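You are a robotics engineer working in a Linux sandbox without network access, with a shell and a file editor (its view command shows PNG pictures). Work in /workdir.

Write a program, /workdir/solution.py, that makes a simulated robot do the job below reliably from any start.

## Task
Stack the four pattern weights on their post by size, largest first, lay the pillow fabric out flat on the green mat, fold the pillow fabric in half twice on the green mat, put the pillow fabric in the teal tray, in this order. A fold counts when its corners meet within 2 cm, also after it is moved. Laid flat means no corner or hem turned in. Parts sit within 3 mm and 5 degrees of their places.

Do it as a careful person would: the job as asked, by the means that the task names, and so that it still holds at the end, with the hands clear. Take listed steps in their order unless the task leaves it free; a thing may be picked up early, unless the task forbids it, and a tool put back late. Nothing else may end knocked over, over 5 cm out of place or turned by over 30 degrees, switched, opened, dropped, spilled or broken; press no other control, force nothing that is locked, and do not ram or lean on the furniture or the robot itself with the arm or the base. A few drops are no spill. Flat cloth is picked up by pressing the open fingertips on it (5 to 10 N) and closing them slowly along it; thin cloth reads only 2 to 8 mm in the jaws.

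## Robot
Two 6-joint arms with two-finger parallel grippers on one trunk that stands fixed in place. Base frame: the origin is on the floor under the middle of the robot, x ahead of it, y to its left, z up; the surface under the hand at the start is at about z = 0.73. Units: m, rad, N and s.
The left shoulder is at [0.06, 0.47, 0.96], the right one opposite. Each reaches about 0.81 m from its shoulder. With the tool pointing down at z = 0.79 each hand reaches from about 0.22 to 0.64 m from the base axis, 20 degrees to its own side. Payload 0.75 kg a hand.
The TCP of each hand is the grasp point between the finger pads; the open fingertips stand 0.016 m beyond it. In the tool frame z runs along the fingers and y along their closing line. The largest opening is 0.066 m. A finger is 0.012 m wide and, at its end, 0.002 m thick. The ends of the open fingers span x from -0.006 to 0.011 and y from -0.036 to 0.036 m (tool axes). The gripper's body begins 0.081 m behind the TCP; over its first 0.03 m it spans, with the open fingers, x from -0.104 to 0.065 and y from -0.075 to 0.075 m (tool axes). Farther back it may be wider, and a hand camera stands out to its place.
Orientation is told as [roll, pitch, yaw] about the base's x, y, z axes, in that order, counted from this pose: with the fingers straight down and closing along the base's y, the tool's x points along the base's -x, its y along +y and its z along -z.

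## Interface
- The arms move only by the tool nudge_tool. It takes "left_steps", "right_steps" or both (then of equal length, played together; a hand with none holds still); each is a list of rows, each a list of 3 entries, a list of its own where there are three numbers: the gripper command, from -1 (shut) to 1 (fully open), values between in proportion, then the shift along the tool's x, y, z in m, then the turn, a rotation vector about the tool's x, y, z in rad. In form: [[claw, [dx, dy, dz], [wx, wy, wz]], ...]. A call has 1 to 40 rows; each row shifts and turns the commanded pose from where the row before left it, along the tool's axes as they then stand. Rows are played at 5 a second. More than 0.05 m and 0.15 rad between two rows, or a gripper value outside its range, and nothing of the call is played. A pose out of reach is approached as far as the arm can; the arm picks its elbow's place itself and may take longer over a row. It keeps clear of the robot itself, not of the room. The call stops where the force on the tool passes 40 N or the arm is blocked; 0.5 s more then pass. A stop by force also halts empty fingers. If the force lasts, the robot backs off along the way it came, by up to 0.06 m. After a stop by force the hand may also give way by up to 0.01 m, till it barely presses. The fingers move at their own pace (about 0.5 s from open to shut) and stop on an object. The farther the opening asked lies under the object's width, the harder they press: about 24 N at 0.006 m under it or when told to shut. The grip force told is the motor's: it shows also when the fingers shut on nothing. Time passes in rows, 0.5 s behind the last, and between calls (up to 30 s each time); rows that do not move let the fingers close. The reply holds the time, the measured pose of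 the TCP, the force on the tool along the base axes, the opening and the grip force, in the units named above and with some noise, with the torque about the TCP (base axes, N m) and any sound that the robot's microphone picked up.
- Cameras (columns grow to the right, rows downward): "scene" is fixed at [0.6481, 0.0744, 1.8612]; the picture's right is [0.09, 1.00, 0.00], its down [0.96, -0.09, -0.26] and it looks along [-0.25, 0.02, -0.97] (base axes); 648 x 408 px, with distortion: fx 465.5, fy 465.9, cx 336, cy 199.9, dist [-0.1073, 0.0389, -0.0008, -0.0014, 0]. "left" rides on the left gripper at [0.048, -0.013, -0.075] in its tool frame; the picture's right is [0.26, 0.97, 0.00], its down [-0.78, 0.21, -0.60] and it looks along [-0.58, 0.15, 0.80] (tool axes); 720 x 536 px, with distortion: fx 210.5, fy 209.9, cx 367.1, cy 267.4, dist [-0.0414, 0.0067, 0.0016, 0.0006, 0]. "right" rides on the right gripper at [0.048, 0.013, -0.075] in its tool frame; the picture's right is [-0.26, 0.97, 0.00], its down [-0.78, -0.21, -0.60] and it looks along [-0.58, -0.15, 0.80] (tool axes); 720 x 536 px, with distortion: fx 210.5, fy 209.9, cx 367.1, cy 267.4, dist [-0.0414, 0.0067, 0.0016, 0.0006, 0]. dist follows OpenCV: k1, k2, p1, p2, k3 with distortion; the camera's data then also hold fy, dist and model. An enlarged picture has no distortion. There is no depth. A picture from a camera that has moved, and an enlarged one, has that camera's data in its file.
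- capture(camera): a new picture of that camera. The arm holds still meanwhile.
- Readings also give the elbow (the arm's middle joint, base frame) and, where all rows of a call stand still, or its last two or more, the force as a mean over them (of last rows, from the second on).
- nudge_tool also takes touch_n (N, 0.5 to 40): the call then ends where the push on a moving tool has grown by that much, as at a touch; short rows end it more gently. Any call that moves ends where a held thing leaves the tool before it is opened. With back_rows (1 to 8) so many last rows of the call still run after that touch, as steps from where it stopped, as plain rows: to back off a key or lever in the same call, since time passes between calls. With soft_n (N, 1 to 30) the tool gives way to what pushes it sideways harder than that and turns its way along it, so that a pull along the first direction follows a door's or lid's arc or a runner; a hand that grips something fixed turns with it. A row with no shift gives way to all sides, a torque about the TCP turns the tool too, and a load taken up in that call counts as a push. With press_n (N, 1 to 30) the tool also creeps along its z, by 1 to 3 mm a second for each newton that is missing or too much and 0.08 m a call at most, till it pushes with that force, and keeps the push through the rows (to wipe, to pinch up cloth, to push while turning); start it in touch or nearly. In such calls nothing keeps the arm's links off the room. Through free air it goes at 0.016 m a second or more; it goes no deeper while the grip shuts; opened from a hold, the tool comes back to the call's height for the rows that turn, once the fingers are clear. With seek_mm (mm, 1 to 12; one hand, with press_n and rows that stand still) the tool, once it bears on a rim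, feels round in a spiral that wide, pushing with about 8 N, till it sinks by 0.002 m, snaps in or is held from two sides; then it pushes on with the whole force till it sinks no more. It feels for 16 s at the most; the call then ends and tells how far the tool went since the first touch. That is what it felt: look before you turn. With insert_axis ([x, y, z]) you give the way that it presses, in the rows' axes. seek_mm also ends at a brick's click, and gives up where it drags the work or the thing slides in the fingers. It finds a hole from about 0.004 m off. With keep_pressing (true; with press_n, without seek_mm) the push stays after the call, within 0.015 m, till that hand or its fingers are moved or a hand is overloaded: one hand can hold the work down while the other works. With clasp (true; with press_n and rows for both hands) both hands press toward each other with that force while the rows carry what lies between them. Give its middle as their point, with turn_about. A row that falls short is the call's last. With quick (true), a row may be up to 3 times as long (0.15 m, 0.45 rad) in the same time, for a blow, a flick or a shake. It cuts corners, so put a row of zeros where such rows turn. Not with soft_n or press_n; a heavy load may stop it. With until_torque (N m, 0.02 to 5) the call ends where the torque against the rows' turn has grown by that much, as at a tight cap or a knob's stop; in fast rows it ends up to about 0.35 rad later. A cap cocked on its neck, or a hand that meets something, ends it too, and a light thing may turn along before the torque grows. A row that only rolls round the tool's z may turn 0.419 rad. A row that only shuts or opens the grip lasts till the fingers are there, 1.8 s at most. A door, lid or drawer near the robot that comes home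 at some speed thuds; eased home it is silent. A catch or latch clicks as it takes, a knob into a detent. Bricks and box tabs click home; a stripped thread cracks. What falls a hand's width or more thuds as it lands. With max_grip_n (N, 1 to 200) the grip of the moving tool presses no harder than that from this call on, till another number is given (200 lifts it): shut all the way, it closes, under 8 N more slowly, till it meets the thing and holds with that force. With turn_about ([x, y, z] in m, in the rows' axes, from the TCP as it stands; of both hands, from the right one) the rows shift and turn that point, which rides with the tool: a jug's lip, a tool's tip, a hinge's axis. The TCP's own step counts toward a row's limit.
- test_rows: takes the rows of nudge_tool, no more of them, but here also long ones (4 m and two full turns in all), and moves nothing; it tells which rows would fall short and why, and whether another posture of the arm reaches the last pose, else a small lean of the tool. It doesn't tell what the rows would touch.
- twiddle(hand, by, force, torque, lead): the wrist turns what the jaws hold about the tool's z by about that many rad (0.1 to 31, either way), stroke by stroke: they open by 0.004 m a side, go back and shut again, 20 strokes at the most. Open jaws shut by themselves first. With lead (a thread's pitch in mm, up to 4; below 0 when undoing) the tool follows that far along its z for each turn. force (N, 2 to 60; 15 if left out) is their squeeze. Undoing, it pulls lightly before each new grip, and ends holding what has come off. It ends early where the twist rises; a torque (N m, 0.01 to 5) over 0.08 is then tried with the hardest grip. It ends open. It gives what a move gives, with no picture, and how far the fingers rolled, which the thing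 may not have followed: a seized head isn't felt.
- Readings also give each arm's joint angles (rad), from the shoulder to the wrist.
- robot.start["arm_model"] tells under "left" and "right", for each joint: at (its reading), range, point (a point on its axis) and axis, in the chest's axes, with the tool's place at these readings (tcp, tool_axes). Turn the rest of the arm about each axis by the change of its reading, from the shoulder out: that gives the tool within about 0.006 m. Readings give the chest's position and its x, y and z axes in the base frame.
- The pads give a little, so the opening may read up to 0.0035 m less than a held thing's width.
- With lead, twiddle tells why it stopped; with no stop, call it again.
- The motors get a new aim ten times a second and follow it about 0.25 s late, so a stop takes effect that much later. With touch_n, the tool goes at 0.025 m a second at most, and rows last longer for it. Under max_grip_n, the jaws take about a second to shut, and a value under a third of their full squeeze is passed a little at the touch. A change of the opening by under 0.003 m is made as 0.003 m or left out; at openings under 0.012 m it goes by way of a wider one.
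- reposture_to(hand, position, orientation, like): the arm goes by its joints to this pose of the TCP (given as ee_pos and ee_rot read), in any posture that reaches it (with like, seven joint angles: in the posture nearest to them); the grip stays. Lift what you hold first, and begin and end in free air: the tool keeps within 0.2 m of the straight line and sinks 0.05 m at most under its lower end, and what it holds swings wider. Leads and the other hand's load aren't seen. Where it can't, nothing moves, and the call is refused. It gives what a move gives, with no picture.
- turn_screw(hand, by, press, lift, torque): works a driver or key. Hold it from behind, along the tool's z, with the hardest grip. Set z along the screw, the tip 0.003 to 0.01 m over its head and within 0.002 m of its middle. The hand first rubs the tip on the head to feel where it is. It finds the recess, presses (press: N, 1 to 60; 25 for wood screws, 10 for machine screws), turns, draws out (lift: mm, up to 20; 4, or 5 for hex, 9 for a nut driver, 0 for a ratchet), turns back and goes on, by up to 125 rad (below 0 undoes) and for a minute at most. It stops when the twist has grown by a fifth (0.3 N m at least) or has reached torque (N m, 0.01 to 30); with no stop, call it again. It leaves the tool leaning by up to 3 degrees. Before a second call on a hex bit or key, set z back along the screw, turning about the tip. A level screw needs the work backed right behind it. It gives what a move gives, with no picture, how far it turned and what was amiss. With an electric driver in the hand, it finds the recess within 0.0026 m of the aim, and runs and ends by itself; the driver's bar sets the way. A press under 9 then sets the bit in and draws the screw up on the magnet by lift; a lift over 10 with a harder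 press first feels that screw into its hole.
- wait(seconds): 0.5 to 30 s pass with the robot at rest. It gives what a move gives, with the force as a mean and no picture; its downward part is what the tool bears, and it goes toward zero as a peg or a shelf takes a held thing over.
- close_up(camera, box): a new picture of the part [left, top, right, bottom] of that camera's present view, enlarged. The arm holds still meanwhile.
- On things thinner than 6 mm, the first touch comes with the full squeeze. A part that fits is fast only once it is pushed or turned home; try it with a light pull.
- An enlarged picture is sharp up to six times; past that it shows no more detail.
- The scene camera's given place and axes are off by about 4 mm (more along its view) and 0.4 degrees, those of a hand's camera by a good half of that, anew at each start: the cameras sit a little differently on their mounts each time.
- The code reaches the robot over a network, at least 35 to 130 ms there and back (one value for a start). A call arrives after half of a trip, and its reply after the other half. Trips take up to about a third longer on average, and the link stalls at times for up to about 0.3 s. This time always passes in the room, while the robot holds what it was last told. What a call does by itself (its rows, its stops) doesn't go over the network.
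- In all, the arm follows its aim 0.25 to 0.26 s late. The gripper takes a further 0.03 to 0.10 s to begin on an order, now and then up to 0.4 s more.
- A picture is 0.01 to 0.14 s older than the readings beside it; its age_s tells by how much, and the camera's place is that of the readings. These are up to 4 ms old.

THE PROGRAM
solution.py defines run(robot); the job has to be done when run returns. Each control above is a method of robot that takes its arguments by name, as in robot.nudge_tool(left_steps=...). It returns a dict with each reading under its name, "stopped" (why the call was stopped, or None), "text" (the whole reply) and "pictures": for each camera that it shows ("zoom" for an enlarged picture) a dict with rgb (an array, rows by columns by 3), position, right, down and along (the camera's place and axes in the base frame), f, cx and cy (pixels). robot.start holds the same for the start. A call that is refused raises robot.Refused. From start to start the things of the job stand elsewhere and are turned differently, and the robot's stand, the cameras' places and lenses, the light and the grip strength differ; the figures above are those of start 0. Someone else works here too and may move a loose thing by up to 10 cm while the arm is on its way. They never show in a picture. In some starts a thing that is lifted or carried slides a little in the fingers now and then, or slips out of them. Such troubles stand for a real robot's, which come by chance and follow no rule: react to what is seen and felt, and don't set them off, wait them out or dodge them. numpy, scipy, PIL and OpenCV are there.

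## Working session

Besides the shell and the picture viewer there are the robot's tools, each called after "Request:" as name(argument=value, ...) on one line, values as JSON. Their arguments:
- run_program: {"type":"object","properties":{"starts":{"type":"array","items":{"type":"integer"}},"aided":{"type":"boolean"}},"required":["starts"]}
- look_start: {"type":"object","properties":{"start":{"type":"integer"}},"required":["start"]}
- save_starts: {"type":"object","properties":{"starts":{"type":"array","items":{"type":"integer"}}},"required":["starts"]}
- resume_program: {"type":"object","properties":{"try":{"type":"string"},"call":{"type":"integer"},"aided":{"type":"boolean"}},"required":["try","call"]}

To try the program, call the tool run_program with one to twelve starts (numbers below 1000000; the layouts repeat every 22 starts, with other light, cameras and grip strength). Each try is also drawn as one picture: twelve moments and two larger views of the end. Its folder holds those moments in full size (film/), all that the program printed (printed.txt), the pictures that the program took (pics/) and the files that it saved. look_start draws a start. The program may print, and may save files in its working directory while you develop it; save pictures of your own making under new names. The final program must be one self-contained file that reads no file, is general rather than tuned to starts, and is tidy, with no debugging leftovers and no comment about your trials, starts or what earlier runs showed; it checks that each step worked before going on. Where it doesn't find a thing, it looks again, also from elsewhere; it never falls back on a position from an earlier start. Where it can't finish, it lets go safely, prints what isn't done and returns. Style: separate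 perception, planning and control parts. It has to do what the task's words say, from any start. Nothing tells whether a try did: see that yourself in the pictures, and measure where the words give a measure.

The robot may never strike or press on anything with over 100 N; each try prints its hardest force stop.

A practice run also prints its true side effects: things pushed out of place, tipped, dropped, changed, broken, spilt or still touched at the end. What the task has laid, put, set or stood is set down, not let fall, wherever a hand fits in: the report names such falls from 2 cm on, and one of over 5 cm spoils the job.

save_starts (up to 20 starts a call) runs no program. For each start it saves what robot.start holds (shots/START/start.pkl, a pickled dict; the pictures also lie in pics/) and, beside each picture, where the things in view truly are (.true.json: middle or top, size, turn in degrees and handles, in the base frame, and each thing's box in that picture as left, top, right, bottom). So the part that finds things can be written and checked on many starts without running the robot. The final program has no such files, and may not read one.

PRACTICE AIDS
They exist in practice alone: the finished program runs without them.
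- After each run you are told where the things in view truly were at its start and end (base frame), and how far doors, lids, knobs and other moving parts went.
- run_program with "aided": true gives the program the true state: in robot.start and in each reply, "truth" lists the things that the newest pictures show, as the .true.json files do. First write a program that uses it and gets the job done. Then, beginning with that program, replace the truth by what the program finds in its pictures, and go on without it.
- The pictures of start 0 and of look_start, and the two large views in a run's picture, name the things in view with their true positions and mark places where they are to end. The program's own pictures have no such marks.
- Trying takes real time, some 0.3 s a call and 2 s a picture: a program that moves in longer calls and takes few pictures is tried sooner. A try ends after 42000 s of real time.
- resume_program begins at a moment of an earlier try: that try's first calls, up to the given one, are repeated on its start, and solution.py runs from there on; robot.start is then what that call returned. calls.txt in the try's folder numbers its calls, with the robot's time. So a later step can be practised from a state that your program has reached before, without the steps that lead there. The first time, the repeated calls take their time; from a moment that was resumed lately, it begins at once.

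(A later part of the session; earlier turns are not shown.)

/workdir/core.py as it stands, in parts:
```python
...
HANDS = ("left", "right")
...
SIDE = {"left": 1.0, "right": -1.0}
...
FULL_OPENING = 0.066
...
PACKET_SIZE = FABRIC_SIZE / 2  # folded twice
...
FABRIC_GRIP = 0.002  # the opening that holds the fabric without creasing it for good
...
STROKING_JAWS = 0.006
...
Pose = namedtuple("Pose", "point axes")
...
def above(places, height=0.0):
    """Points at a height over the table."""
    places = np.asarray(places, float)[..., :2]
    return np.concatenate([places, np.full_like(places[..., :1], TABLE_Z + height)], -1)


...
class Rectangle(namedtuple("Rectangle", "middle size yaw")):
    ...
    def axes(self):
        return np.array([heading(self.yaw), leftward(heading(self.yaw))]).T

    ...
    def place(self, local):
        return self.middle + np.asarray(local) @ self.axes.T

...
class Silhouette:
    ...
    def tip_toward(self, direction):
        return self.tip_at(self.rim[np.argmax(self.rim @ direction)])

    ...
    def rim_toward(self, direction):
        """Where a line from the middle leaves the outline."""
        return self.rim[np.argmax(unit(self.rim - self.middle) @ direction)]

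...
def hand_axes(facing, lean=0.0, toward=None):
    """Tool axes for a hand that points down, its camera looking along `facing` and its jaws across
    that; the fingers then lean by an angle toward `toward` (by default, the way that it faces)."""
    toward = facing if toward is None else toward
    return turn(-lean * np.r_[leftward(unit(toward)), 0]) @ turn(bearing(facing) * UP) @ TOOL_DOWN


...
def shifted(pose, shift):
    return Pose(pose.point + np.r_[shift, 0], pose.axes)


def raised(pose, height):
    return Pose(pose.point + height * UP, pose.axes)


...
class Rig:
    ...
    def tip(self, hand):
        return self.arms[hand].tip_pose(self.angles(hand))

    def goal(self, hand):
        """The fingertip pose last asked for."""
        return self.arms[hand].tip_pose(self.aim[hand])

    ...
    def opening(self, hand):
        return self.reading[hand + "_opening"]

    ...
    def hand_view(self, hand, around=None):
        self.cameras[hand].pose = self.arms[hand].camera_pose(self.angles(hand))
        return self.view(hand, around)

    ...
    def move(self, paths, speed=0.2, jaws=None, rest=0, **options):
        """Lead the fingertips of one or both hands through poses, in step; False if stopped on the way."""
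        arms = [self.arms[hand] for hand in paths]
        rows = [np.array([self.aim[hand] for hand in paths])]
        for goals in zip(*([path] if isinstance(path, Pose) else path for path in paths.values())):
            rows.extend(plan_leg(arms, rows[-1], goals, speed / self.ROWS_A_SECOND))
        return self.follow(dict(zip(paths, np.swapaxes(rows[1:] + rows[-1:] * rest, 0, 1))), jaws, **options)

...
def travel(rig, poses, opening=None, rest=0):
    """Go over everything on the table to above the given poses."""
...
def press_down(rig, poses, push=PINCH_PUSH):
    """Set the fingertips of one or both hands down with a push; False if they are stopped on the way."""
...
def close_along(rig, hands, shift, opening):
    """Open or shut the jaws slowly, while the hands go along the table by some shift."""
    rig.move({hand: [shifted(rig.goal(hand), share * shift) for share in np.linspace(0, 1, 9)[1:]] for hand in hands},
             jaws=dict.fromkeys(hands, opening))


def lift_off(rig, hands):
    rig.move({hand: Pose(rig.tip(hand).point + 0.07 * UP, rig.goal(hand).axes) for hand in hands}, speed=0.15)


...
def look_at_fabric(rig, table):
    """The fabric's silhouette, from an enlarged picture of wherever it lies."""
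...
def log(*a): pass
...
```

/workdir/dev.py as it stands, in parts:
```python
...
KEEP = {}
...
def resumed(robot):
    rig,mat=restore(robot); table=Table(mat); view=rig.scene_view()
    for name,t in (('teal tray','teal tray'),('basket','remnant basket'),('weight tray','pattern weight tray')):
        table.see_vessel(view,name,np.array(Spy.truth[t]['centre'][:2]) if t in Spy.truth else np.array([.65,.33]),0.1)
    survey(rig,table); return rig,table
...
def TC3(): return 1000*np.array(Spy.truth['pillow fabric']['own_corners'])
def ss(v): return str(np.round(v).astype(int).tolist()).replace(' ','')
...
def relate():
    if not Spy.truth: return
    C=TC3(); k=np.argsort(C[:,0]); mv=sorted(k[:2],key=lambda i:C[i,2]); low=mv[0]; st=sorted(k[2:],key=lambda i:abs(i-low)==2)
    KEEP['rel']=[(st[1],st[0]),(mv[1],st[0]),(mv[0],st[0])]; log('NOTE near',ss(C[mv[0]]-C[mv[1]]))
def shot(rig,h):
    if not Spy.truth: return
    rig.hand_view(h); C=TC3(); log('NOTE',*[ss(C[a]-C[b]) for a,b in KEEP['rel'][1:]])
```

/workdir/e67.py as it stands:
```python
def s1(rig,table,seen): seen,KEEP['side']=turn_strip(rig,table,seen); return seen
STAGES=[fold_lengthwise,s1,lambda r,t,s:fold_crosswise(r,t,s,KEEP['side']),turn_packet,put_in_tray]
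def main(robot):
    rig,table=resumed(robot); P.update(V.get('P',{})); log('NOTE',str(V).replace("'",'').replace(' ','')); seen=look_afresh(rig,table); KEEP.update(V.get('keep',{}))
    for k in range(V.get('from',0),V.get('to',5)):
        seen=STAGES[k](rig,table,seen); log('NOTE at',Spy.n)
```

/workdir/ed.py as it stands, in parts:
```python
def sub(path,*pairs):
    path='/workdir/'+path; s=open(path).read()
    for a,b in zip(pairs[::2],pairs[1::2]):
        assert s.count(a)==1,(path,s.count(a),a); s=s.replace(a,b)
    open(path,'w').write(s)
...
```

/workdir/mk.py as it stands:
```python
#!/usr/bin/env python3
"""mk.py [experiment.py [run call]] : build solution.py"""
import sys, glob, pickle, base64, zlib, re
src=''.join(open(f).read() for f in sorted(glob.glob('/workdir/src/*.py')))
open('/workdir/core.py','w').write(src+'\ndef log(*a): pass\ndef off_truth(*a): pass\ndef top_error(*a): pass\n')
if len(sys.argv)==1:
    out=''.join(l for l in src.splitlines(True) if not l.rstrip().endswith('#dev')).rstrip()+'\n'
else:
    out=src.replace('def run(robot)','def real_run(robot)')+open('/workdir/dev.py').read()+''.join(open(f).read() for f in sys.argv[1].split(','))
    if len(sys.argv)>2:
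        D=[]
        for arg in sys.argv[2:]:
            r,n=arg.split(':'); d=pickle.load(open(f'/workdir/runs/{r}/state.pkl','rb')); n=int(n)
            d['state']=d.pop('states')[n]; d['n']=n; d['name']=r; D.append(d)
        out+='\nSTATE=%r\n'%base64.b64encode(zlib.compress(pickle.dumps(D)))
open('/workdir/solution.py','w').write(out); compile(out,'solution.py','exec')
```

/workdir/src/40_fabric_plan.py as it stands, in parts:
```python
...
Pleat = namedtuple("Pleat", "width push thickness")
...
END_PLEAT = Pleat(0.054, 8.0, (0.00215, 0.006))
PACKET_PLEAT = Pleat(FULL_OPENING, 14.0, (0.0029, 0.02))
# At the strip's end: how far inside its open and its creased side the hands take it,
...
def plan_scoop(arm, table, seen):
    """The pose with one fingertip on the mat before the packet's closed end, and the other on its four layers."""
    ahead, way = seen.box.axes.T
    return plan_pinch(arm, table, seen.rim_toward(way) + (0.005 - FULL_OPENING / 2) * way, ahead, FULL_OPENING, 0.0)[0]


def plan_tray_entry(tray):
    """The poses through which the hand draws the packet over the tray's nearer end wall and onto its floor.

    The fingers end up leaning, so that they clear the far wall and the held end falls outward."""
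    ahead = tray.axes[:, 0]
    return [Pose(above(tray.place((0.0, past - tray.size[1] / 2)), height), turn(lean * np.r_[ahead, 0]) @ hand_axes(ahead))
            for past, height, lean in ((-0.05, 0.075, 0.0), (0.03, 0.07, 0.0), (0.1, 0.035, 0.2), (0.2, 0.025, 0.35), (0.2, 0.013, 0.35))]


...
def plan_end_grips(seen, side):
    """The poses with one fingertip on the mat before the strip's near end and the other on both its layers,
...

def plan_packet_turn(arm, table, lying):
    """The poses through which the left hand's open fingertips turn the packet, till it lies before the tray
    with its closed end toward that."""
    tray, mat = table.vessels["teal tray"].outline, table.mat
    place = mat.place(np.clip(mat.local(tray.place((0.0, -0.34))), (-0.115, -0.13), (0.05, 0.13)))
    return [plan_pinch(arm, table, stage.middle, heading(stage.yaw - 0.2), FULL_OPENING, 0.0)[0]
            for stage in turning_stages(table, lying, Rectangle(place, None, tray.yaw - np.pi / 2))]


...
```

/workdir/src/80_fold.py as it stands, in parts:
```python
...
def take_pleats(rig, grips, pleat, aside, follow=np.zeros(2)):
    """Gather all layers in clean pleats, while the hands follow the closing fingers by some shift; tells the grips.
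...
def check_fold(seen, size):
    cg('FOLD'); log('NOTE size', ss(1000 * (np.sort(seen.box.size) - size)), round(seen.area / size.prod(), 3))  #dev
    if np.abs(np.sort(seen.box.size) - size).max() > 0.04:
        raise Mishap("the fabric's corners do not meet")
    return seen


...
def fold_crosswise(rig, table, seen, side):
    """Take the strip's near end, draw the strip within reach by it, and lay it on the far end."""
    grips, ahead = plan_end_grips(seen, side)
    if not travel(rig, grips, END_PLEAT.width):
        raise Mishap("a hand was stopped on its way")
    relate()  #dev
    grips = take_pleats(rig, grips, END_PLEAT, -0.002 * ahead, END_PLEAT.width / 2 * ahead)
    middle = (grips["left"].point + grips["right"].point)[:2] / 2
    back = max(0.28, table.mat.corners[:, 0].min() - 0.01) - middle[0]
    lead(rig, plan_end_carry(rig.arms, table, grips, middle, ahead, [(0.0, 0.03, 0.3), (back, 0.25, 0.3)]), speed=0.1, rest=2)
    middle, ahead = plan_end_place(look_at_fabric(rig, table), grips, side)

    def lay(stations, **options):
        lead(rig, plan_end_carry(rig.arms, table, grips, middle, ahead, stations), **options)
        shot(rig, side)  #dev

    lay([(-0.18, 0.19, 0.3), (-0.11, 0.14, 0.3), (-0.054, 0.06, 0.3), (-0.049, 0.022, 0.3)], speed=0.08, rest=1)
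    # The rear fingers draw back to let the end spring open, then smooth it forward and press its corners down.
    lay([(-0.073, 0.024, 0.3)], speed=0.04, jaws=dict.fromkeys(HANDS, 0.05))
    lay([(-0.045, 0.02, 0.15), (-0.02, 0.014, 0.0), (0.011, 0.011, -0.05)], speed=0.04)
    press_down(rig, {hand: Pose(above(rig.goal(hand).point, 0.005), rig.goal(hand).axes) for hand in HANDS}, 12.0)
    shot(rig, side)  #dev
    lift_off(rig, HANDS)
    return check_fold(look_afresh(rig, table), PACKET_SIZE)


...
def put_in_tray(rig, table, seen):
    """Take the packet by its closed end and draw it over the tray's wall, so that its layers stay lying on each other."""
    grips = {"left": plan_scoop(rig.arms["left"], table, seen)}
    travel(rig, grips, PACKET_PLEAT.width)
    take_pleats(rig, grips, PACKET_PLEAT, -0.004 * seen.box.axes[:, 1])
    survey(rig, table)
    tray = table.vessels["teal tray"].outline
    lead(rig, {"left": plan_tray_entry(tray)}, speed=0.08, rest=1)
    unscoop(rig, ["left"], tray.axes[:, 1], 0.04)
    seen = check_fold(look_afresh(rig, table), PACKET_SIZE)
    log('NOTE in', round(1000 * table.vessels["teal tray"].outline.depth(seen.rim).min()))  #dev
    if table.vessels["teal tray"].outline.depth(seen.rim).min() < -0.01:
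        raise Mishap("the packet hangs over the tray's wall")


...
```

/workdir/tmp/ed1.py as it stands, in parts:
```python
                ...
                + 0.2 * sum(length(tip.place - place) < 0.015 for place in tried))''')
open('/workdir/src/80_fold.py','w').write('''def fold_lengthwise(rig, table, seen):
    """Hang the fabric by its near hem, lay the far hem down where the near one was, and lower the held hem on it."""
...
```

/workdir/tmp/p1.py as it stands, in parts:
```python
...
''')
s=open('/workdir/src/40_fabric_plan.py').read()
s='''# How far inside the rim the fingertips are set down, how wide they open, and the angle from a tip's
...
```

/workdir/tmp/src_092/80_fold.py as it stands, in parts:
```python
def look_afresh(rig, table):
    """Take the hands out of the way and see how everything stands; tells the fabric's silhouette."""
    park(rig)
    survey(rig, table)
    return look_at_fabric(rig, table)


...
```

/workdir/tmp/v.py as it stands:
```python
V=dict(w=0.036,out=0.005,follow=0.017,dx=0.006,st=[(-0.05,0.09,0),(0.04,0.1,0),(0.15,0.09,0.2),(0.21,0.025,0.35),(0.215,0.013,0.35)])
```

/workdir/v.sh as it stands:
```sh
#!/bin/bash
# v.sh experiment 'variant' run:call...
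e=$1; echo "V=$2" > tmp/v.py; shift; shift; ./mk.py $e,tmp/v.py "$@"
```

View /workdir/tmp/a.png

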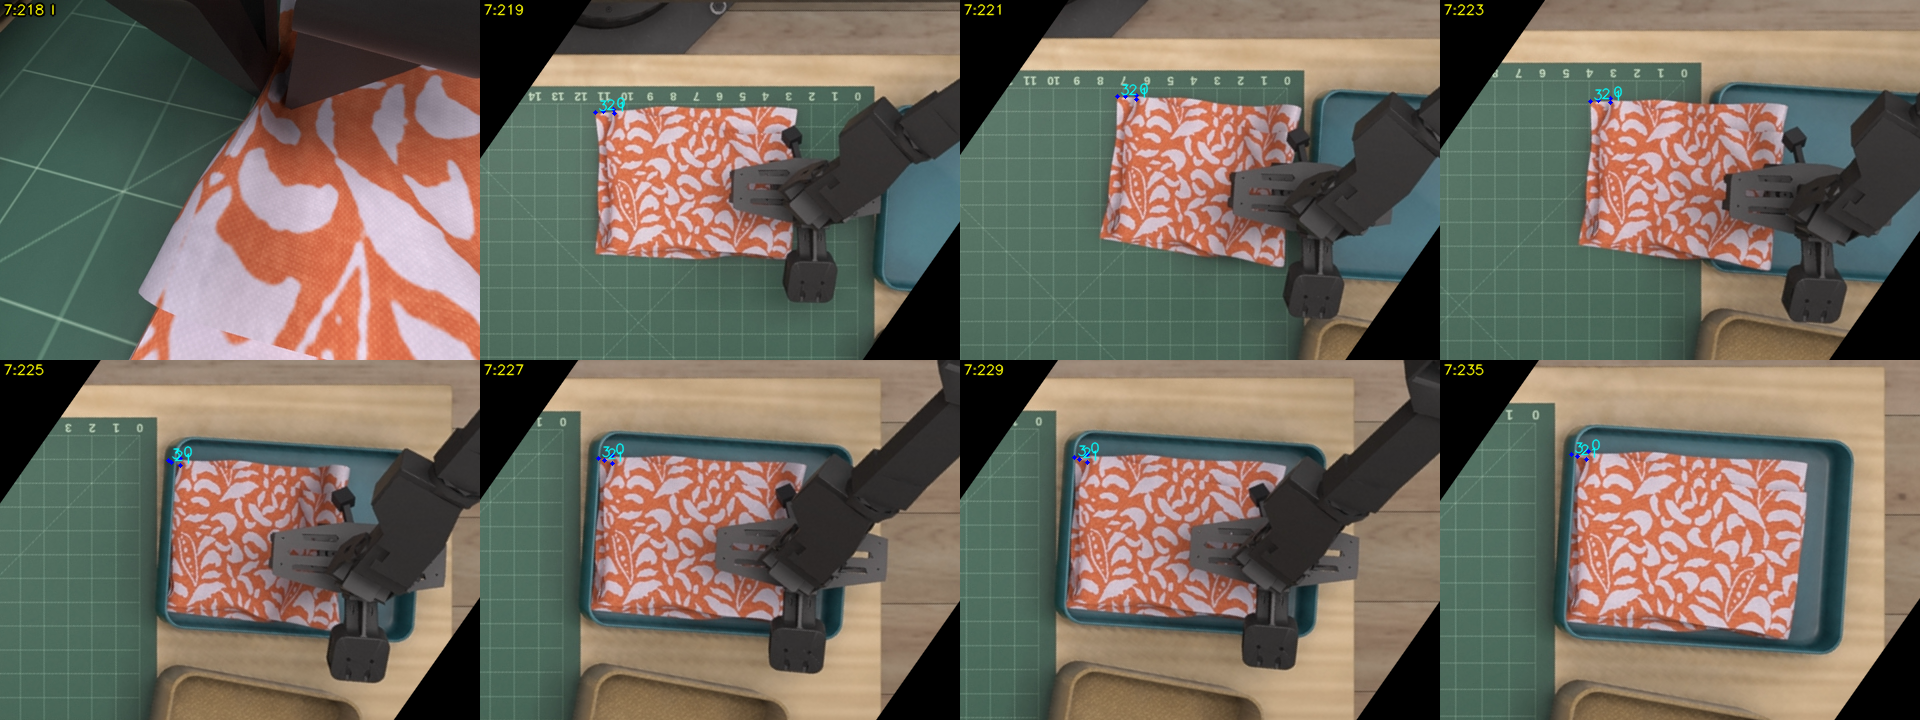

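```bash
cd /workdir && cat e64.py e66.py; bash tmp/nt.sh 117; bash tmp/nt.sh 118;  bash tmp/nt.sh 119; awk -F'[][ ]' '$2>=184 && $2<=192' runs/120_start7/log.txt | cut -c1-200; cat src/20_fabric_view.py
```

```text
def shot(rig,tag,hs='',top=False):
    for h in HANDS:
        if h[0] in hs and V.get('pics',1): rig.hand_view(h)
    if top: rig.scene_view(above(np.array([[.27,-.2],[.6,.2]])))
    C=TC3(); log('NOTE',tag,*[ss(C[a]-C[b]) for a,b in KEEP['rel']],*(['o%.1f,%.1f'%tuple(1000*rig.opening(h) for h in HANDS)] if tag in ('U','up') else []))
def first(rig,table,seen):
    gaps(); ends=np.array([c.place for c in seen.corners()])[np.array([(2,3),(0,1)])].mean(1)
    grips={h:plan_crease(rig.arms[h],table,seen,ends[::int(SIDE[h])],SINGLE_PLEAT,Hold(V.get('in',0.03),0.0,0.0)) for h in HANDS}
    F1=Fold(SINGLE_PLEAT,np.array([0.155,0.435])); goal=Rectangle(np.array([0.34,seen.middle[1]]),None,0.0)
    travel(rig,grips,PLEAT_WIDTH); grips=take_pleats(rig,centre_on_crease(rig,grips),SINGLE_PLEAT,np.zeros(2))
    for path in plan_trail(grips,F1,goal,-1): rig.move(path,speed=0.12,rest=2)
    unscoop(rig,HANDS,-goal.axes[:,0],0.03); seen=look_afresh(rig,table); two('F1'); return seen
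def turn_strip(rig,table,seen):
    lying=seen.box; paths={h:[] for h in HANDS}; to=np.array([0.49,table.mat.middle[1]/2])
    for share,h in product(np.linspace(0,1,12),HANDS):
        stage=Rectangle((1-share)*lying.middle+share*to,None,(1-share)*lying.yaw-share*V.get('turn',1.6)); place=stage.place((0.0,SIDE[h]*(0.14+0.003*share)))
        pose,_=hand_pose(rig.arms[h],above(place,0.002),heading(stage.yaw+0.75-0.75*SIDE[h]),table.obstacles,STROKING_JAWS,lean=0.3*rig.arms[h].outward(place)); paths[h].append(raised(pose,0.005*length(pose.axes[2,:2])))
    swivel(rig,paths); seen=look_afresh(rig,table); two('SW'); log('NOTE',ss(1000*seen.box.middle),ss(1000*seen.box.size),round(seen.box.yaw,2)); return seen
def settings():
    Q=dict(w=0.054,out=0.006,tilt=0.05,lean=(0.3,0.45),lean2=(0.55,0.55),inset=(0.02,0.014),push=8.,arc=[(-0.05,0.002)],hold=0.3,x=0.28,top=0.25,short=0.045,z=0.02,rel=[(0,0.022,0,'r'),(-0.024,0.024,0.05,'lr'),(0,0.024,0.05,'r'),(0.03,0.022,0.05,'lr'),(0.06,0.018,0.05,'r')]); Q.update(V.get('F2',{})); Q.update({k:P[k] for k in Q if k in CHOICES}); return Q
def carry_over(rig,table,seen):
    Q=settings(); C=seen.hem(-1); a=unit(C['left'].place-C['right'].place); u=-leftward(a); w=Q['w']; L=dict(zip(HANDS,Q['lean'])); I=dict(zip(HANDS,Q['inset'])); T=TC()
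    k=np.argsort(T[:,0]); z=TC3()[:,2]; mv=sorted(k[:2],key=lambda i:z[i]); st=sorted(k[2:],key=lambda i:z[i]); KEEP['rel']=[(st[1],st[0]),(mv[1],st[0]),(mv[0],st[0])]; inner={}
    def axes(h,tilt,lean,a=a): return turn(tilt*np.r_[a,0])@hand_axes(a,lean,-SIDE[h]*a)
    def pose(h,tilt,o,at):
        ax=axes(h,tilt,L[h]); return Pose(at-o/2*ax[:,1]*np.sign(ax[:2,1]@u),ax)
    for h in HANDS:
        edge=seen.nearest(C[h].place-SIDE[h]*(I[h]+0.004)*a-0.005*u); edge=edge+((C[h].place-edge)@a-SIDE[h]*I[h])*a
        inner[h]=above(edge+(w-Q['out'])*u,0.003+0.004*np.sin(L[h]))
    G={h:pose(h,-Q['tilt'],w,inner[h]) for h in HANDS}; travel(rig,G,w); press_down(rig,G,Q['push']); shot(rig,'set','lr'); D={h:rig.goal(h).point-G[h].point for h in HANDS}
    for tilt,o in Q['arc']:
        rig.move({h:pose(h,tilt,o,inner[h]+D[h]) for h in HANDS},speed=0.015,jaws=dict.fromkeys(HANDS,o))
        if V.get('arcpics'): shot(rig,'arc','lr')
    P0={h:inner[h][:2] for h in HANDS}
    rig.move({h:Pose(above(P0[h],0.03),axes(h,Q['hold'],L[h])) for h in HANDS},speed=0.06,rest=1); shot(rig,'U','lr')
    mid=(P0['left']+P0['right'])/2; R={h:0.99*(P0[h]-mid) for h in HANDS}; mid=mid+(Q['x']-mid[0])*u
    rig.move({h:Pose(above(mid+R[h],Q['top']),rig.goal(h).axes) for h in HANDS},speed=0.1,rest=2); lower=look_at_fabric(rig,table)
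    F={h:lower.tip_toward(u+SIDE[h]*a).place for h in HANDS}; a2=unit(F['left']-F['right']); u2=-leftward(a2); S=turn((bearing(a2)-bearing(a))*UP); R={h:S[:2,:2]@R[h] for h in HANDS}
    end=F['right']+I['right']*a2-R['right']-Q['short']*u2; shot(rig,'up'); L2=dict(zip(HANDS,Q['lean2']))
    paths={h:[Pose(above(end+R[h]-d*u2,z),axes(h,Q['hold'],L2[h],a2)) for d,z in ((0.13,0.19),(0.06,0.14),(0.005,0.06),(0,0.035))] for h in HANDS}
    log('NOTE end',ss(1000*end),ss([1000*rig.arms[h].overreach(paths[h][-1].point-0.02*UP,paths[h][-1].axes) for h in HANDS]))
    rig.move(paths,speed=0.08,rest=1); shot(rig,'down','lr')
    KEEP.update(u=u2,end={h:end+R[h] for h in HANDS})
def release(rig,table,seen):
    Q=settings(); u=KEEP['u']; end=KEEP['end']; z=Q['z']
    for d,z,o,pic in Q['rel']:
        rig.move({h:Pose(above(end[h]+d*u,z),rig.goal(h).axes) for h in HANDS},speed=0.04,jaws=dict.fromkeys(HANDS,o) if o else None)
        if pic: shot(rig,'%d,%d'%(1000*d,1000*z),pic)
    lift_off(rig,HANDS); seen=look_afresh(rig,table); shot(rig,'F2'); cg('END'); return seen
def turn_packet(rig,table,seen):
    cg('P0'); lying=seen.box; tray=table.vessels['teal tray'].outline; to=tray.place((0,-0.33)); to[0]=np.clip(to[0],0.36,0.5); to[1]=min(to[1],table.mat.middle[1]+0.13); h='left'; path=[]
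    for share in np.linspace(0,1,10):
        stage=Rectangle((1-share)*lying.middle+share*to,None,(1-share)*lying.yaw+share*(tray.yaw-np.pi/2))
        pose,cost=plan_pinch(rig.arms[h],table,stage.middle,heading(stage.yaw+V.get('pf',-0.2)),FULL_OPENING,0.0); path.append(pose); log('cost',cost)
    travel(rig,{h:path[0]},FULL_OPENING); press_down(rig,{h:path[0]},V.get('pp',8.0))
    rig.move({h:[Pose(p.point+rig.goal(h).point-path[0].point,p.axes) for p in path[1:]]},speed=0.03); where(rig,h); lift_off(rig,[h]); seen=look_afresh(rig,table); cg('TP'); log('NOTE',ss(1000*seen.box.middle),ss(1000*seen.box.size),round(seen.box.yaw,2)); return seen
def tray_it(rig,table,seen): put_in_tray(rig,table,seen)
STAGES=[first,turn_strip,carry_over,release,turn_packet,tray_it]
def main(robot):
    rig,table=resumed(robot); log('NOTE',str(V).replace("'",'').replace(' ','')); k=V.get('from',KEEP.get('next',0)); seen=None if k==3 else look_afresh(rig,table)
    for k in range(k,V.get('to',4)):
        seen=STAGES[k](rig,table,seen); KEEP['next']=k+1; log('NOTE at',Spy.n)
def main(robot):
    rig,table=resumed(robot); h='right'; log('NOTE',str(V).replace("'",'').replace(' ','')); seen=look_at_fabric(rig,table); u,a=seen.box.axes.T; c=seen.tip_toward(u-a).place
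    def shot(tag):
        t=above(c-0.02*u,0.008); rig.hand_view(h,t+0.04*np.array(list(product((-1,1),(-.3,.3),(-.3,.4))))); C=TC3(); log('NOTE',tag,*[ss(C[a]-C[b]) for a,b in KEEP['rel']])
    ax=hand_axes(a,0.4); at=lambda b,i,z: Pose(above(c-b*u+i*a,z),ax)
    travel(rig,{h:at(0,0,0.05)},0.006); rig.move({h:at(0.02,0,0.05)}); shot('0')
    for steps in V['presses']:
        b,i,push,slide=steps
        rig.move({h:at(b,i,0.045)}); press_down(rig,{h:at(b,i,0.005)},push); shot('p')
        if slide: rig.move({h:shifted(rig.goal(h),slide*u)},speed=0.03); shot('s')
        rig.move({h:Pose(rig.tip(h).point+0.045*UP,ax)},speed=0.08); shot(str(steps))
== 117_start7
168 {from:2}|176 set [11,-3,0] [-422,-8,2] [-430,-6,0]|180 U [10,-4,0] [-368,5,52] [-378,-1,26] o2.3,2.7|183 up [9,-5,0] [-222,33,270] [-232,27,244] o2.3,2.7|183 end [477,-26] [7,-51]|186 down [10,-5,0] [-26,2,54] [-37,-1,27]|186 at 186|188 0,22 [10,-5,1] [-26,3,42] [-36,0,16]|191 -24,24 [11,-4,0] [-8,2,39] [-31,8,41]|193 0,24 [11,-4,0] [12,6,19] [-5,5,28]|196 30,22 [11,-4,0] [16,1,0] [0,-1,20]|198 60,18 [11,-4,0] [16,1,0] [0,0,20]|203 F2 [11,-4,0] [16,1,0] [0,-1,20]|203 END[25,[-7,0,21],[-7,1,1],[4,-3,1],[9,2,1]]|203 at 203|
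== 118_start7
205 {presses:[(0.05,0.012,8,0),(0.02,0.008,8,0),(0.03,0.012,15,0),(0.014,0.008,15,0),(0.05,0.01,2,0.05)]}|210 0 [11,-4,0] [16,1,0] [0,-1,20]|214 p [11,-3,1] [15,2,0] [0,1,20]|216 (0.05, 0.012, 8, 0) [11,-3,0] [15,2,0] [1,0,18]|220 p [11,-3,0] [16,2,2] [7,-2,11]|222 (0.02, 0.008, 8, 0) [11,-4,0] [16,1,0] [4,-2,15]|226 p [12,-3,1] [16,2,2] [6,-2,13]|228 (0.03, 0.012, 15, 0) [11,-4,0] [16,1,1] [4,-2,15]|232 p [11,-3,0] [15,1,2] [10,0,2]|234 (0.014, 0.008, 15, 0) [11,-3,1] [16,2,1] [8,-1,13]|238 p [11,-3,1] [16,2,1] [7,0,14]|240 s [11,-2,1] [16,4,1] [8,0,14]|242 (0.05, 0.01, 2, 0.05) [11,-1,1] [15,5,1] [7,1,13]|
== 119_start7
236 {from:4,to:6}|240 P0[16,[-1,0,14],[-9,0,1],[2,-2,2],[7,2,2]]|250 TP[16,[-2,0,14],[-6,6,1],[0,-3,2],[8,-2,2]]|250 [347,49] [235,180] -0.48|250 at 250|256 Pl0.0025|265 Pl0.003|273 FOLD[147,143,14][141,118,4]|273 size 41.0 88.0 1.329|273 Traceback (most recent call last):|    seen=STAGES[k](rig,table,seen); KEEP['next']=k+1; log('at',Spy.n)|
[184 264s 227r] NOTE [-27,5,44] [-38,3,15]
[186 266s 233r] NOTE [-10,6,47] [-32,-4,34]
[188 269s 245r] NOTE [-14,16,49] [-31,2,35]
[189 270s 251r]    left [0.5397 0.0441 0.7355] err [ 8.  -4.1 16.8] [-1.5 -1.   1. ] F [7.1, -3.3, 14.7] o 0.0496 q [0.59 1.13 0.79 0.51 0.91 1.84]
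[189 270s 251r]    right [ 0.5321 -0.0707  0.7369] err [ 4.7  5.4 17.2] [ 1.6 -0.7 -0.8] F [-4.3, -2.7, 18.3] o 0.05 q [ 0.57  1.03  1.    0.43  0.87 -1.2 ]
[190 271s 256r]    right [ 0.5319 -0.0708  0.7369] err [ 4.5  5.3 15.2] [ 1.5 -0.5 -0.9] F [1.5, 0.9, 13.2] o 0.0498 q [ 0.57  1.03  0.99  0.43  0.88 -1.2 ]
[191 271s 257r] NOTE [-11,14,48] [-31,2,35]
def tint(rgb):
    """How far colours lie from green toward magenta: about 0 for grey, and the same in light and shade."""
    light = np.log(cv2.GaussianBlur(np.float32(rgb), (0, 0), 1.0) + 12)
    return light @ np.float32([1, -2, 1])


def orange_coloured(rgb):
    hue, saturation, _ = hue_saturation_value(rgb)
    return (hue > 5) & (hue < 28) & (saturation > 0.4) & (tint(rgb) > 0.13)


def print_of(rgb):
    """The print's figure: high on its lavender leaves, low on its orange ground."""
    light = np.log(np.float32(rgb) + 12)
    return cv2.GaussianBlur(light[..., 2] - light[..., 0], (0, 0), 1.5)


def printed(top):
    """Where a map shows the orange and lavender print."""
    _, saturation, value = hue_saturation_value(top.rgb)
    tints, orange = tint(top.rgb), orange_coloured(top.rgb)
    if top.area(orange) < 2e-4:
        return np.zeros_like(orange)
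    bright = value > 0.4 * np.median(value[orange])
    mask = (tints > np.median(tints[orange]) - 0.27) & (bright | (saturation > 0.35))
    mask &= cv2.dilate(np.uint8(orange & bright), top.disc(0.036)) > 0
    return top.opened(top.closed(mask, 0.003), 0.003)


def fabric_patches(top):
    """The parts of a map that show the print, largest first."""
    return top.patches(printed(top), 4e-4)


def mirror_line(view, place, across):
    """How far the fabric's middle line passes from a place, in a direction across it; None if it does not show.

    The print is mirrored about that line."""
    top = TopView(view, place, 0.09, 0.001, 0.002)
    figure, shown = print_of(top.rgb), cv2.erode(np.uint8(printed(top)), top.disc(0.004))
    layers, matches = np.dstack([figure, shown]), []
    for slant in np.linspace(-0.16, 0.16, 9):
        axes = heading(bearing(across) + slant + np.array([0, np.pi / 2]))
        strip = top.sample(place[:2] + 0.001 * np.moveaxis(np.mgrid[-60:61, -50:51:2], 0, -1) @ axes, layers)
        for offset in range(-25, 26):
            ahead, behind = strip[63 + offset:96 + offset], strip[25 + offset:58 + offset][::-1]
            both = ahead[..., 1] * behind[..., 1] > 0.99
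            if both.sum() > 250:
                matches.append((np.corrcoef(ahead[both, 0], behind[both, 0])[0, 1], offset, slant))
    score, offset, slant = max(matches, default=(0, 0, 0))
    log('NOTE axis', round(score, 2), offset, round(slant, 2))  #dev
    return 0.001 * offset if score > 0.6 else None


Tip = namedtuple("Tip", "place inward angle")


def hem_corners(right, left, way):
    """The corners at the ends of a far (1) or a near (-1) hem, by the hand on their side."""
    across = unit(left - right)
    return {hand: Tip(place, unit(way * leftward(across) - SIDE[hand] * across), np.pi / 2)
            for hand, place in (("right", right), ("left", left))}


class Silhouette:
    """The fabric's outline on the table."""

    SPACING = 0.002
    HEMS = {-1: (0, 3), 1: (1, 2)}  # the near and the far one, as lines from a right corner to a left one
    DIAGONALS = ((0, 2), (1, 3))
    OPEN_CORNER = 0.026  # the most bluntness that an open corner shows

    def __init__(self, top, patch):
        self.top = top
        self.area = top.area(patch)
        self.middle = top.places[patch].mean(0)
        rim = ndimage.gaussian_filter1d(top.outline(patch), 1.5, axis=0, mode="wrap")
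        run = np.r_[0, np.cumsum(length(np.diff(rim, axis=0)))]
        self.rim = np.stack([np.interp(np.arange(0, run[-1], self.SPACING), run, part) for part in rim.T], -1)
        self.box = Rectangle.around(self.rim)

    def depth(self, place):
        """How far a place lies inside the outline; negative outside."""
        return cv2.pointPolygonTest(np.float32(self.rim), (float(place[0]), float(place[1])), True)

    def stretch(self, place, distance):
        """The rim from a place on for some way: anticlockwise, or back if the distance is negative."""
        steps = np.arange(int(abs(distance) / self.SPACING) + 1) * int(np.sign(distance))
        return self.rim[(np.argmin(length(self.rim - place)) + steps) % len(self.rim)]

    def tip_at(self, place):
        ahead, behind = (unit(self.stretch(place, way)[-1] - place) for way in (0.045, -0.045))
        angle = (bearing(behind) - bearing(ahead)) % (2 * np.pi)
        return Tip(place, heading(bearing(ahead) + angle / 2), angle)

    def tip_toward(self, direction):
        return self.tip_at(self.rim[np.argmax(self.rim @ direction)])

    def tips(self):
        """The outline's pointed places, anticlockwise."""
        angles = np.array([self.tip_at(place).angle for place in self.rim])
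        sharpest = angles == ndimage.minimum_filter1d(angles, 31, mode="wrap")
        return [self.tip_at(place) for place in self.rim[sharpest & (angles < 2.3)]]

    def corners(self):
        """The four outermost tips: near right, far right, far left, near left."""
        return [self.tip_toward(outward) for outward in self.box.diagonals]

    def nearest(self, place):
        return self.rim[np.argmin(length(self.rim - place[:2]))]

    def rim_toward(self, direction):
        """Where a line from the middle leaves the outline."""
        return self.rim[np.argmax(unit(self.rim - self.middle) @ direction)]

    def hem(self, way):
        """The corners of the far (1) or the near (-1) hem, by the hand on their side."""
        return hem_corners(*(self.corners()[index].place for index in self.HEMS[way]), way)

    def bluntness(self, place, outward):
        """How broad a corner's very end is: a corner that is turned in or under ends in a straight edge."""
        end = self.rim[length(self.rim - place) < 0.05] - place
        ways = heading(bearing(outward) + np.linspace(-0.2, 0.2, 5))
        return max(np.ptp(end[end @ way > (end @ way).max() - 0.003] @ leftward(way)) for way in ways)

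    def corner_print(self, index):
        """The print in a corner by the millimetre, from 4 mm inside its hems on; rows run along the long one."""
        hems = [self.stretch(self.corners()[index].place, way * (-1) ** index)[12:] for way in (-0.07, 0.07)]
        axes = np.array([unit(hem[-1] - hem[0]) for hem in hems])
        normals = leftward(axes.T).T
        meeting = np.linalg.lstsq(normals, np.sum(normals * np.mean(hems, axis=1), axis=1), rcond=None)[0]
        return print_of(self.top.sample(meeting + 0.001 * np.moveaxis(np.mgrid[4:50, 4:50], 0, -1) @ axes))

    def open_corners(self):
        """Which corners lie open. The print is mirrored, so an open corner shows the same figure as another."""
        prints = [self.corner_print(index) for index in range(4)]
        likeness = [max(cv2.matchTemplate(other, own[3:-3, 3:-3], cv2.TM_CCOEFF_NORMED).max()
                        for other in prints if other is not own) for own in prints]
        bluntness = [self.bluntness(corner.place, outward) for corner, outward in zip(self.corners(), self.box.diagonals)]
        return (np.array(likeness) > 0.55) & (np.array(bluntness) < self.OPEN_CORNER)

    def shortfall(self, line):
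        """By how much two corners lie nearer to each other than on the flat fabric."""
        flat, corners = Rectangle(self.middle, FABRIC_SIZE, 0.0).corners, self.corners()
        return length(flat[line[0]] - flat[line[1]]) - length(corners[line[0]].place - corners[line[1]].place)

    def worst_shortfall(self):
        return max(self.shortfall((index - 1, index)) for index in range(4))

    def disorder(self, way):
        """Zero for a far (1) or near (-1) hem that lies at full length with open corners, and more the worse it lies."""
        line = self.HEMS[way]
        return 0.03 * np.sum(~self.open_corners()[list(line)]) + max(self.shortfall(line) - 0.02, 0)

    def deepest_dent(self):
        """How far the rim falls back behind the straight lines from corner to corner."""
        places = np.array([corner.place for corner in self.corners()])
        return max(-self.depth(place) for place in np.linspace(places, np.roll(places, 1, axis=0), 30).reshape(-1, 2))

    def is_spread(self):
        return self.area > 0.09 and min(map(self.shortfall, self.HEMS.values())) < 0.075

    def is_flat(self):
        return (self.area > 0.972 * FABRIC_SIZE.prod() and self.open_corners().all() and self.deepest_dent() < 0.017
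                and self.worst_shortfall() < 0.02)


def tip_near(view, tip, spread=0.022):
    """A tip of the fabric as a closer picture shows it; as it was, if it is not to be seen."""
    top = TopView(view, tip.place, 0.13, 0.001, 0.002)
    for patch in fabric_patches(top)[:1]:
        rim = Silhouette(top, patch).rim
        near = rim[length(rim - tip.place) < spread]
        if len(near):
            return tip._replace(place=near[np.argmin(near @ tip.inward)])
    return tip


def lower_layers_end(view, strip):
    """The side on which the lower layer stands out at the end of a strip that lies with its hems on the far side."""
    ends = [corner.place for corner in strip.hem(1).values()]
    shift = mirror_line(view, np.mean(ends, axis=0) - 0.04 * strip.box.axes[:, 0], strip.box.axes[:, 1])
    return "left" if (shift or 0.0) < 0 else "right"


def fabric_extent(view):
    """A rectangle around the fabric, wherever it is on the table; None if it is not to be seen."""
    top = TopView(view, (0.5, 0.0), 0.75, 0.002, 0.02)
    patches = [patch for patch in fabric_patches(top) if top.area(patch) > 0.004]
    return Rectangle.around(top.outline(patches[0])) if patches else None


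# The lowest point of hanging fabric, and the bearing along which the fabric lies flat just above it.
HangingTip = namedtuple("HangingTip", "point plane")


def hanging_tip(views, region, heights):
    """The lowest tip of fabric that hangs over a region, between two heights, as all the pictures
    allow it; None if none hangs there."""
    step = 0.003
    local = np.array(list(product(*(np.arange(-half, half + step / 2, step) for half in region.size / 2))))
    points = np.array([above(region.place(local), height) for height in np.arange(*heights, step)])
    masks = [cv2.erode(cv2.dilate(255 * np.uint8(orange_coloured(view.rgb)), np.ones((13, 13))), np.ones((9, 9)))
             for view in views]
    filled = np.all([view.sample(points, mask) > 127 for view, mask in zip(views, masks)], axis=0)
    levels = np.nonzero(filled.any(1))[0]
    levels = max(np.split(levels, 1 + np.nonzero(np.diff(levels) * step > 0.025)[0]), key=len)
    if len(levels) * step < 0.015:
        return None
    lowest, body = points[levels[0]][filled[levels[0]]][0], points[filled]
    end = body[(length(body - lowest) < 0.05) & (body[:, 2] < lowest[2] + 0.023), :2]
    middle = body[length(body - lowest) < 0.025, :2].mean(0)
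    sights = np.array([bearing(middle - view.pose.point[:2]) for view in views])
    widths = np.ptp(end @ leftward(heading(sights).T), axis=0)
    planes = np.linspace(0, np.pi, 36, endpoint=False)
    misfit = length(0.004 + 0.044 * np.abs(np.sin(planes[:, None] - sights)) - widths)
    return HangingTip(np.r_[middle, lowest[2]], planes[np.argmin(misfit)])
```

```bash
cd /workdir && python3 - <<'E'
from ed import *
sub('src/40_fabric_plan.py','PACKET_PLEAT = Pleat(FULL_OPENING, 14.0, (0.0029, 0.02))','PACKET_PLEAT = Pleat(0.036, 14.0, (0.0029, 0.02))',
 'seen.rim_toward(way) + (0.005 - FULL_OPENING / 2) * way, ahead, FULL_OPENING, 0.0)[0]','seen.rim_toward(way) + (0.005 - PACKET_PLEAT.width / 2) * way, ahead, PACKET_PLEAT.width, 0.0)[0]',
 '((-0.05, 0.075, 0.0), (0.03, 0.07, 0.0), (0.1, 0.035, 0.2), (0.2, 0.025, 0.35), (0.2, 0.013, 0.35))','((-0.05, 0.09, 0.0), (0.04, 0.1, 0.0), (0.15, 0.09, 0.2), (0.212, 0.025, 0.35), (0.218, 0.013, 0.35))',
 'tray.place((0.0, past','tray.place((0.004, past')
sub('src/80_fold.py','take_pleats(rig, grips, PACKET_PLEAT, -0.004 * seen.box.axes[:, 1])','take_pleats(rig, grips, PACKET_PLEAT, -0.004 * seen.box.axes[:, 1], PACKET_PLEAT.width / 2 * seen.box.axes[:, 1])')
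E
cat > e70.py <<'E'
def zoom(rig,h): rig.hand_view(h,rig.tip(h).point+np.array(list(product((-.035,.035),(-.02,.02),(-.01,.04)))))
def main(robot):
    global END_PLEAT
    rig,table=resumed(robot); seen=look_at_fabric(rig,table); side='right'; END_PLEAT=END_PLEAT._replace(width=V['w'])
    grips, ahead = plan_end_grips(seen, side); travel(rig,grips,V['w']); relate()
    press_down(rig,grips,V.get('push',8.)); close_along(rig,grips,V['f']*V['w']/2*ahead,FABRIC_GRIP)
    rig.move({h:raised(shifted(g,V['f']*V['w']/2*ahead),0.03) for h,g in grips.items()},speed=0.05,rest=2)
    for h in HANDS: zoom(rig,h)
    C=TC3(); t=1000*(rig.tip(side).point-KEEP['off']); log('NOTE',V,[rig.opening(h) for h in HANDS],*[ss(C[a]-t) for a,b in KEEP['rel'][1:]])
E
./v.sh e70.py "dict(w=0.036,f=-1)" 120_start7:171
```

```text
(no output)
```

Request:
resume_program(try="120_start7", call=171, aided=true)

```text
start 7: the program ran to its end; ended at 259 s after 14 calls; force stops 0; side effects: pillow fabric is still touched; picture: runs/126_start7/film.png
truly, at the start (base frame, m): weight post middle [0.573, -0.366, 0.772], turned 131.0 degrees; large pattern weight middle [0.403, -0.447, 0.744], turned -94.0 degrees; medium pattern weight middle [0.324, -0.37, 0.744], turned 111.0 degrees; small pattern weight middle [0.325, -0.443, 0.744], turned 1.0 degrees; tiny pattern weight middle [0.408, -0.371, 0.744], turned -94.0 degrees; pillow fabric middle [0.65, 0.318, 0.753], its own corners [[0.746, 0.395, 0.745], [0.574, 0.422, 0.739], [0.54, 0.251, 0.739], [0.741, 0.222, 0.747]], 27% lying open; green mat top [0.475, -0.025, 0.73], turned 90.0 degrees; fabric tray top [0.394, 0.366, 0.734], turned -94.0 degrees; pattern weight tray middle [0.358, -0.414, 0.736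], turned -94.0 degrees; teal tray middle [0.394, 0.366, 0.75], turned -94.0 degrees; remnant basket middle [0.65, 0.315, 0.76], turned -100.0 degrees
truly, at the end (base frame, m): weight post middle [0.573, -0.366, 0.772], turned 131.0 degrees; large pattern weight middle [0.403, -0.447, 0.744], turned -94.0 degrees; medium pattern weight middle [0.324, -0.37, 0.744], turned 111.0 degrees; small pattern weight middle [0.325, -0.443, 0.744], turned 1.0 degrees; tiny pattern weight middle [0.408, -0.371, 0.744], turned -94.0 degrees; pillow fabric middle [0.462, 0.004, 0.736], its own corners [[0.242, -0.077, 0.738], [0.676, -0.053, 0.731], [0.688, -0.053, 0.731], [0.279, -0.078, 0.767]], 50% lying open; green mat top [0.475, -0.025, 0.73], turned 90.0 degrees; fabric tray top [0.394, 0.366, 0.734], turned -94.0 degrees; teal tray middle [0.394, 0.366, 0.75], turned -94.0 degrees; pattern weight tray middle [0.358, -0.414, 0.736], turned -94.0 degrees
```

```bash
cd /workdir && ./v.sh e70.py "dict(w=0.036,f=1)" 120_start7:171
```

```text
(no output)
```

Request:
resume_program(try="120_start7", call=171, aided=true)

```text
start 7: the program ran to its end; ended at 259 s after 14 calls; force stops 0; side effects: pillow fabric is still touched; picture: runs/127_start7/film.png
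truly, at the start (base frame, m): weight post middle [0.573, -0.366, 0.772], turned 131.0 degrees; large pattern weight middle [0.403, -0.447, 0.744], turned -94.0 degrees; medium pattern weight middle [0.324, -0.37, 0.744], turned 111.0 degrees; small pattern weight middle [0.325, -0.443, 0.744], turned 1.0 degrees; tiny pattern weight middle [0.408, -0.371, 0.744], turned -94.0 degrees; pillow fabric middle [0.65, 0.318, 0.753], its own corners [[0.746, 0.395, 0.745], [0.574, 0.422, 0.739], [0.54, 0.251, 0.739], [0.741, 0.222, 0.747]], 27% lying open; green mat top [0.475, -0.025, 0.73], turned 90.0 degrees; fabric tray top [0.394, 0.366, 0.734], turned -94.0 degrees; pattern weight tray middle [0.358, -0.414, 0.736], turned -94.0 degrees; teal tray middle [0.394, 0.366, 0.75], turned -94.0 degrees; remnant basket middle [0.65, 0.315, 0.76], turned -100.0 degrees
truly, at the end (base frame, m): weight post middle [0.573, -0.366, 0.772], turned 131.0 degrees; large pattern weight middle [0.403, -0.447, 0.744], turned -94.0 degrees; medium pattern weight middle [0.324, -0.37, 0.744], turned 111.0 degrees; small pattern weight middle [0.325, -0.443, 0.744], turned 1.0 degrees; tiny pattern weight middle [0.408, -0.371, 0.744], turned -94.0 degrees; pillow fabric middle [0.496, -0.006, 0.735], its own corners [[0.271, -0.075, 0.731], [0.705, -0.074, 0.731], [0.717, -0.075, 0.731], [0.313, -0.075, 0.766]], 51% lying open; green mat top [0.475, -0.025, 0.73], turned 90.0 degrees; fabric tray top [0.394, 0.366, 0.734], turned -94.0 degrees; teal tray middle [0.394, 0.366, 0.75], turned -94.0 degrees; pattern weight tray middle [0.358, -0.414, 0.736], turned -94.0 degrees; remnant basket middle [0.65, 0.315, 0.76], turned -100.0 degrees
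```

```bash
cd /workdir && grep -A8 Trace runs/12[67]_start7*/log.txt; grep NOTE runs/12[67]_start7*/log.txt; H=1 python3 tmp/hv.py 126 4 126:7:172-270 127:7:172-270
```

```text
runs/126_start7/log.txt:[176 249s 160r] NOTE near [-9,0,-2]
runs/126_start7/log.txt:[185 259s 207r] NOTE {'w': 0.036, 'f': -1} [0.004, 0.0021] [1,-5,4] [-36,-4,-25]
runs/127_start7/log.txt:[176 249s 12r] NOTE near [-9,0,-2]
runs/127_start7/log.txt:[185 259s 65r] NOTE {'w': 0.036, 'f': 1} [0.0023, 0.0021] [1,-5,3] [-42,-5,-32]
```

View /workdir/tmp/a.png

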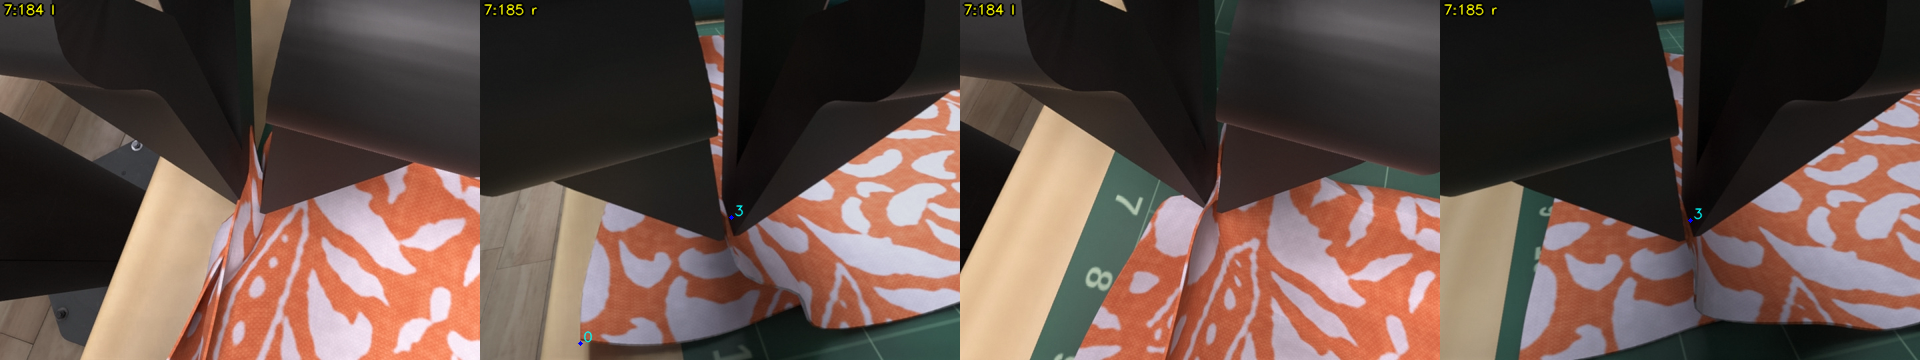

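```bash
cd /workdir && python3 - <<'E'
from ed import *
sub('src/80_fold.py','''    # The rear fingers draw back to let the end spring open, then smooth it forward and press its corners down.
    lay([(-0.073, 0.024, 0.3)], speed=0.04, jaws=dict.fromkeys(HANDS, 0.05))
    lay([(-0.045, 0.02, 0.15), (-0.02, 0.014, 0.0), (0.011, 0.011, -0.05)], speed=0.04)
    press_down(rig, {hand: Pose(above(rig.goal(hand).point, 0.005), rig.goal(hand).axes) for hand in HANDS}, 12.0)
    shot(rig, side)  #dev
    lift_off(rig, HANDS)
    return check_fold(look_afresh(rig, table), PACKET_SIZE)
''','''    # The rear fingers draw back to let the end spring open, and then tip it over forward.
    lay([(-0.073, 0.024, 0.3)], speed=0.04, jaws=dict.fromkeys(HANDS, 0.05))
    lay([(-0.049, 0.024, 0.3), (-0.019, 0.022, 0.3), (0.011, 0.02, 0.3)], speed=0.04)
    lift_off(rig, HANDS)
    return press_corners(rig, table, check_fold(look_afresh(rig, table), PACKET_SIZE), side)


def press_corners(rig, table, seen, hand):
    """Press the packet's loose corners flat: the grip has left a kink in the uppermost."""
    presses = plan_corner_presses(seen, hand)
    travel(rig, {hand: presses[0]}, STROKING_JAWS)
    for pose in presses:
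        rig.move({hand: raised(pose, 0.04)})
        press_down(rig, {hand: pose}, 15.0)
        shot(rig, hand)  #dev
        rig.move({hand: raised(pose, 0.04)}, speed=0.08)
        shot(rig, hand)  #dev
    return check_fold(look_afresh(rig, table), PACKET_SIZE)
''')
sub('src/40_fabric_plan.py','def plan_packet_turn(','''def plan_corner_presses(seen, side):
    """The poses in which shut fingertips press on the loose corners of a packet that is open at its far end."""
    ahead, across = seen.box.axes.T
    corner, inward = seen.tip_toward(ahead + SIDE[side] * across).place, -SIDE[side] * across
    return [Pose(above(corner - back * ahead + 0.008 * inward, 0.005), hand_axes(across, 0.4, inward)) for back in (0.028, 0.014)]


def plan_packet_turn(''')
E
grep -n "def hand_axes" -A12 src/*.py; ./v.sh e67.py "{'from':2,'keep':{'side':'right'}}" 120_start7:171
```

```text
src/30_arm.py:134:def hand_axes(facing, lean=0.0, toward=None):
src/30_arm.py-135-    """Tool axes for a hand that points down, its camera looking along `facing` and its jaws across
src/30_arm.py-136-    that; the fingers then lean by an angle toward `toward` (by default, the way that it faces)."""
src/30_arm.py-137-    toward = facing if toward is None else toward
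src/30_arm.py-138-    return turn(-lean * np.r_[leftward(unit(toward)), 0]) @ turn(bearing(facing) * UP) @ TOOL_DOWN
src/30_arm.py-139-
src/30_arm.py-140-
```

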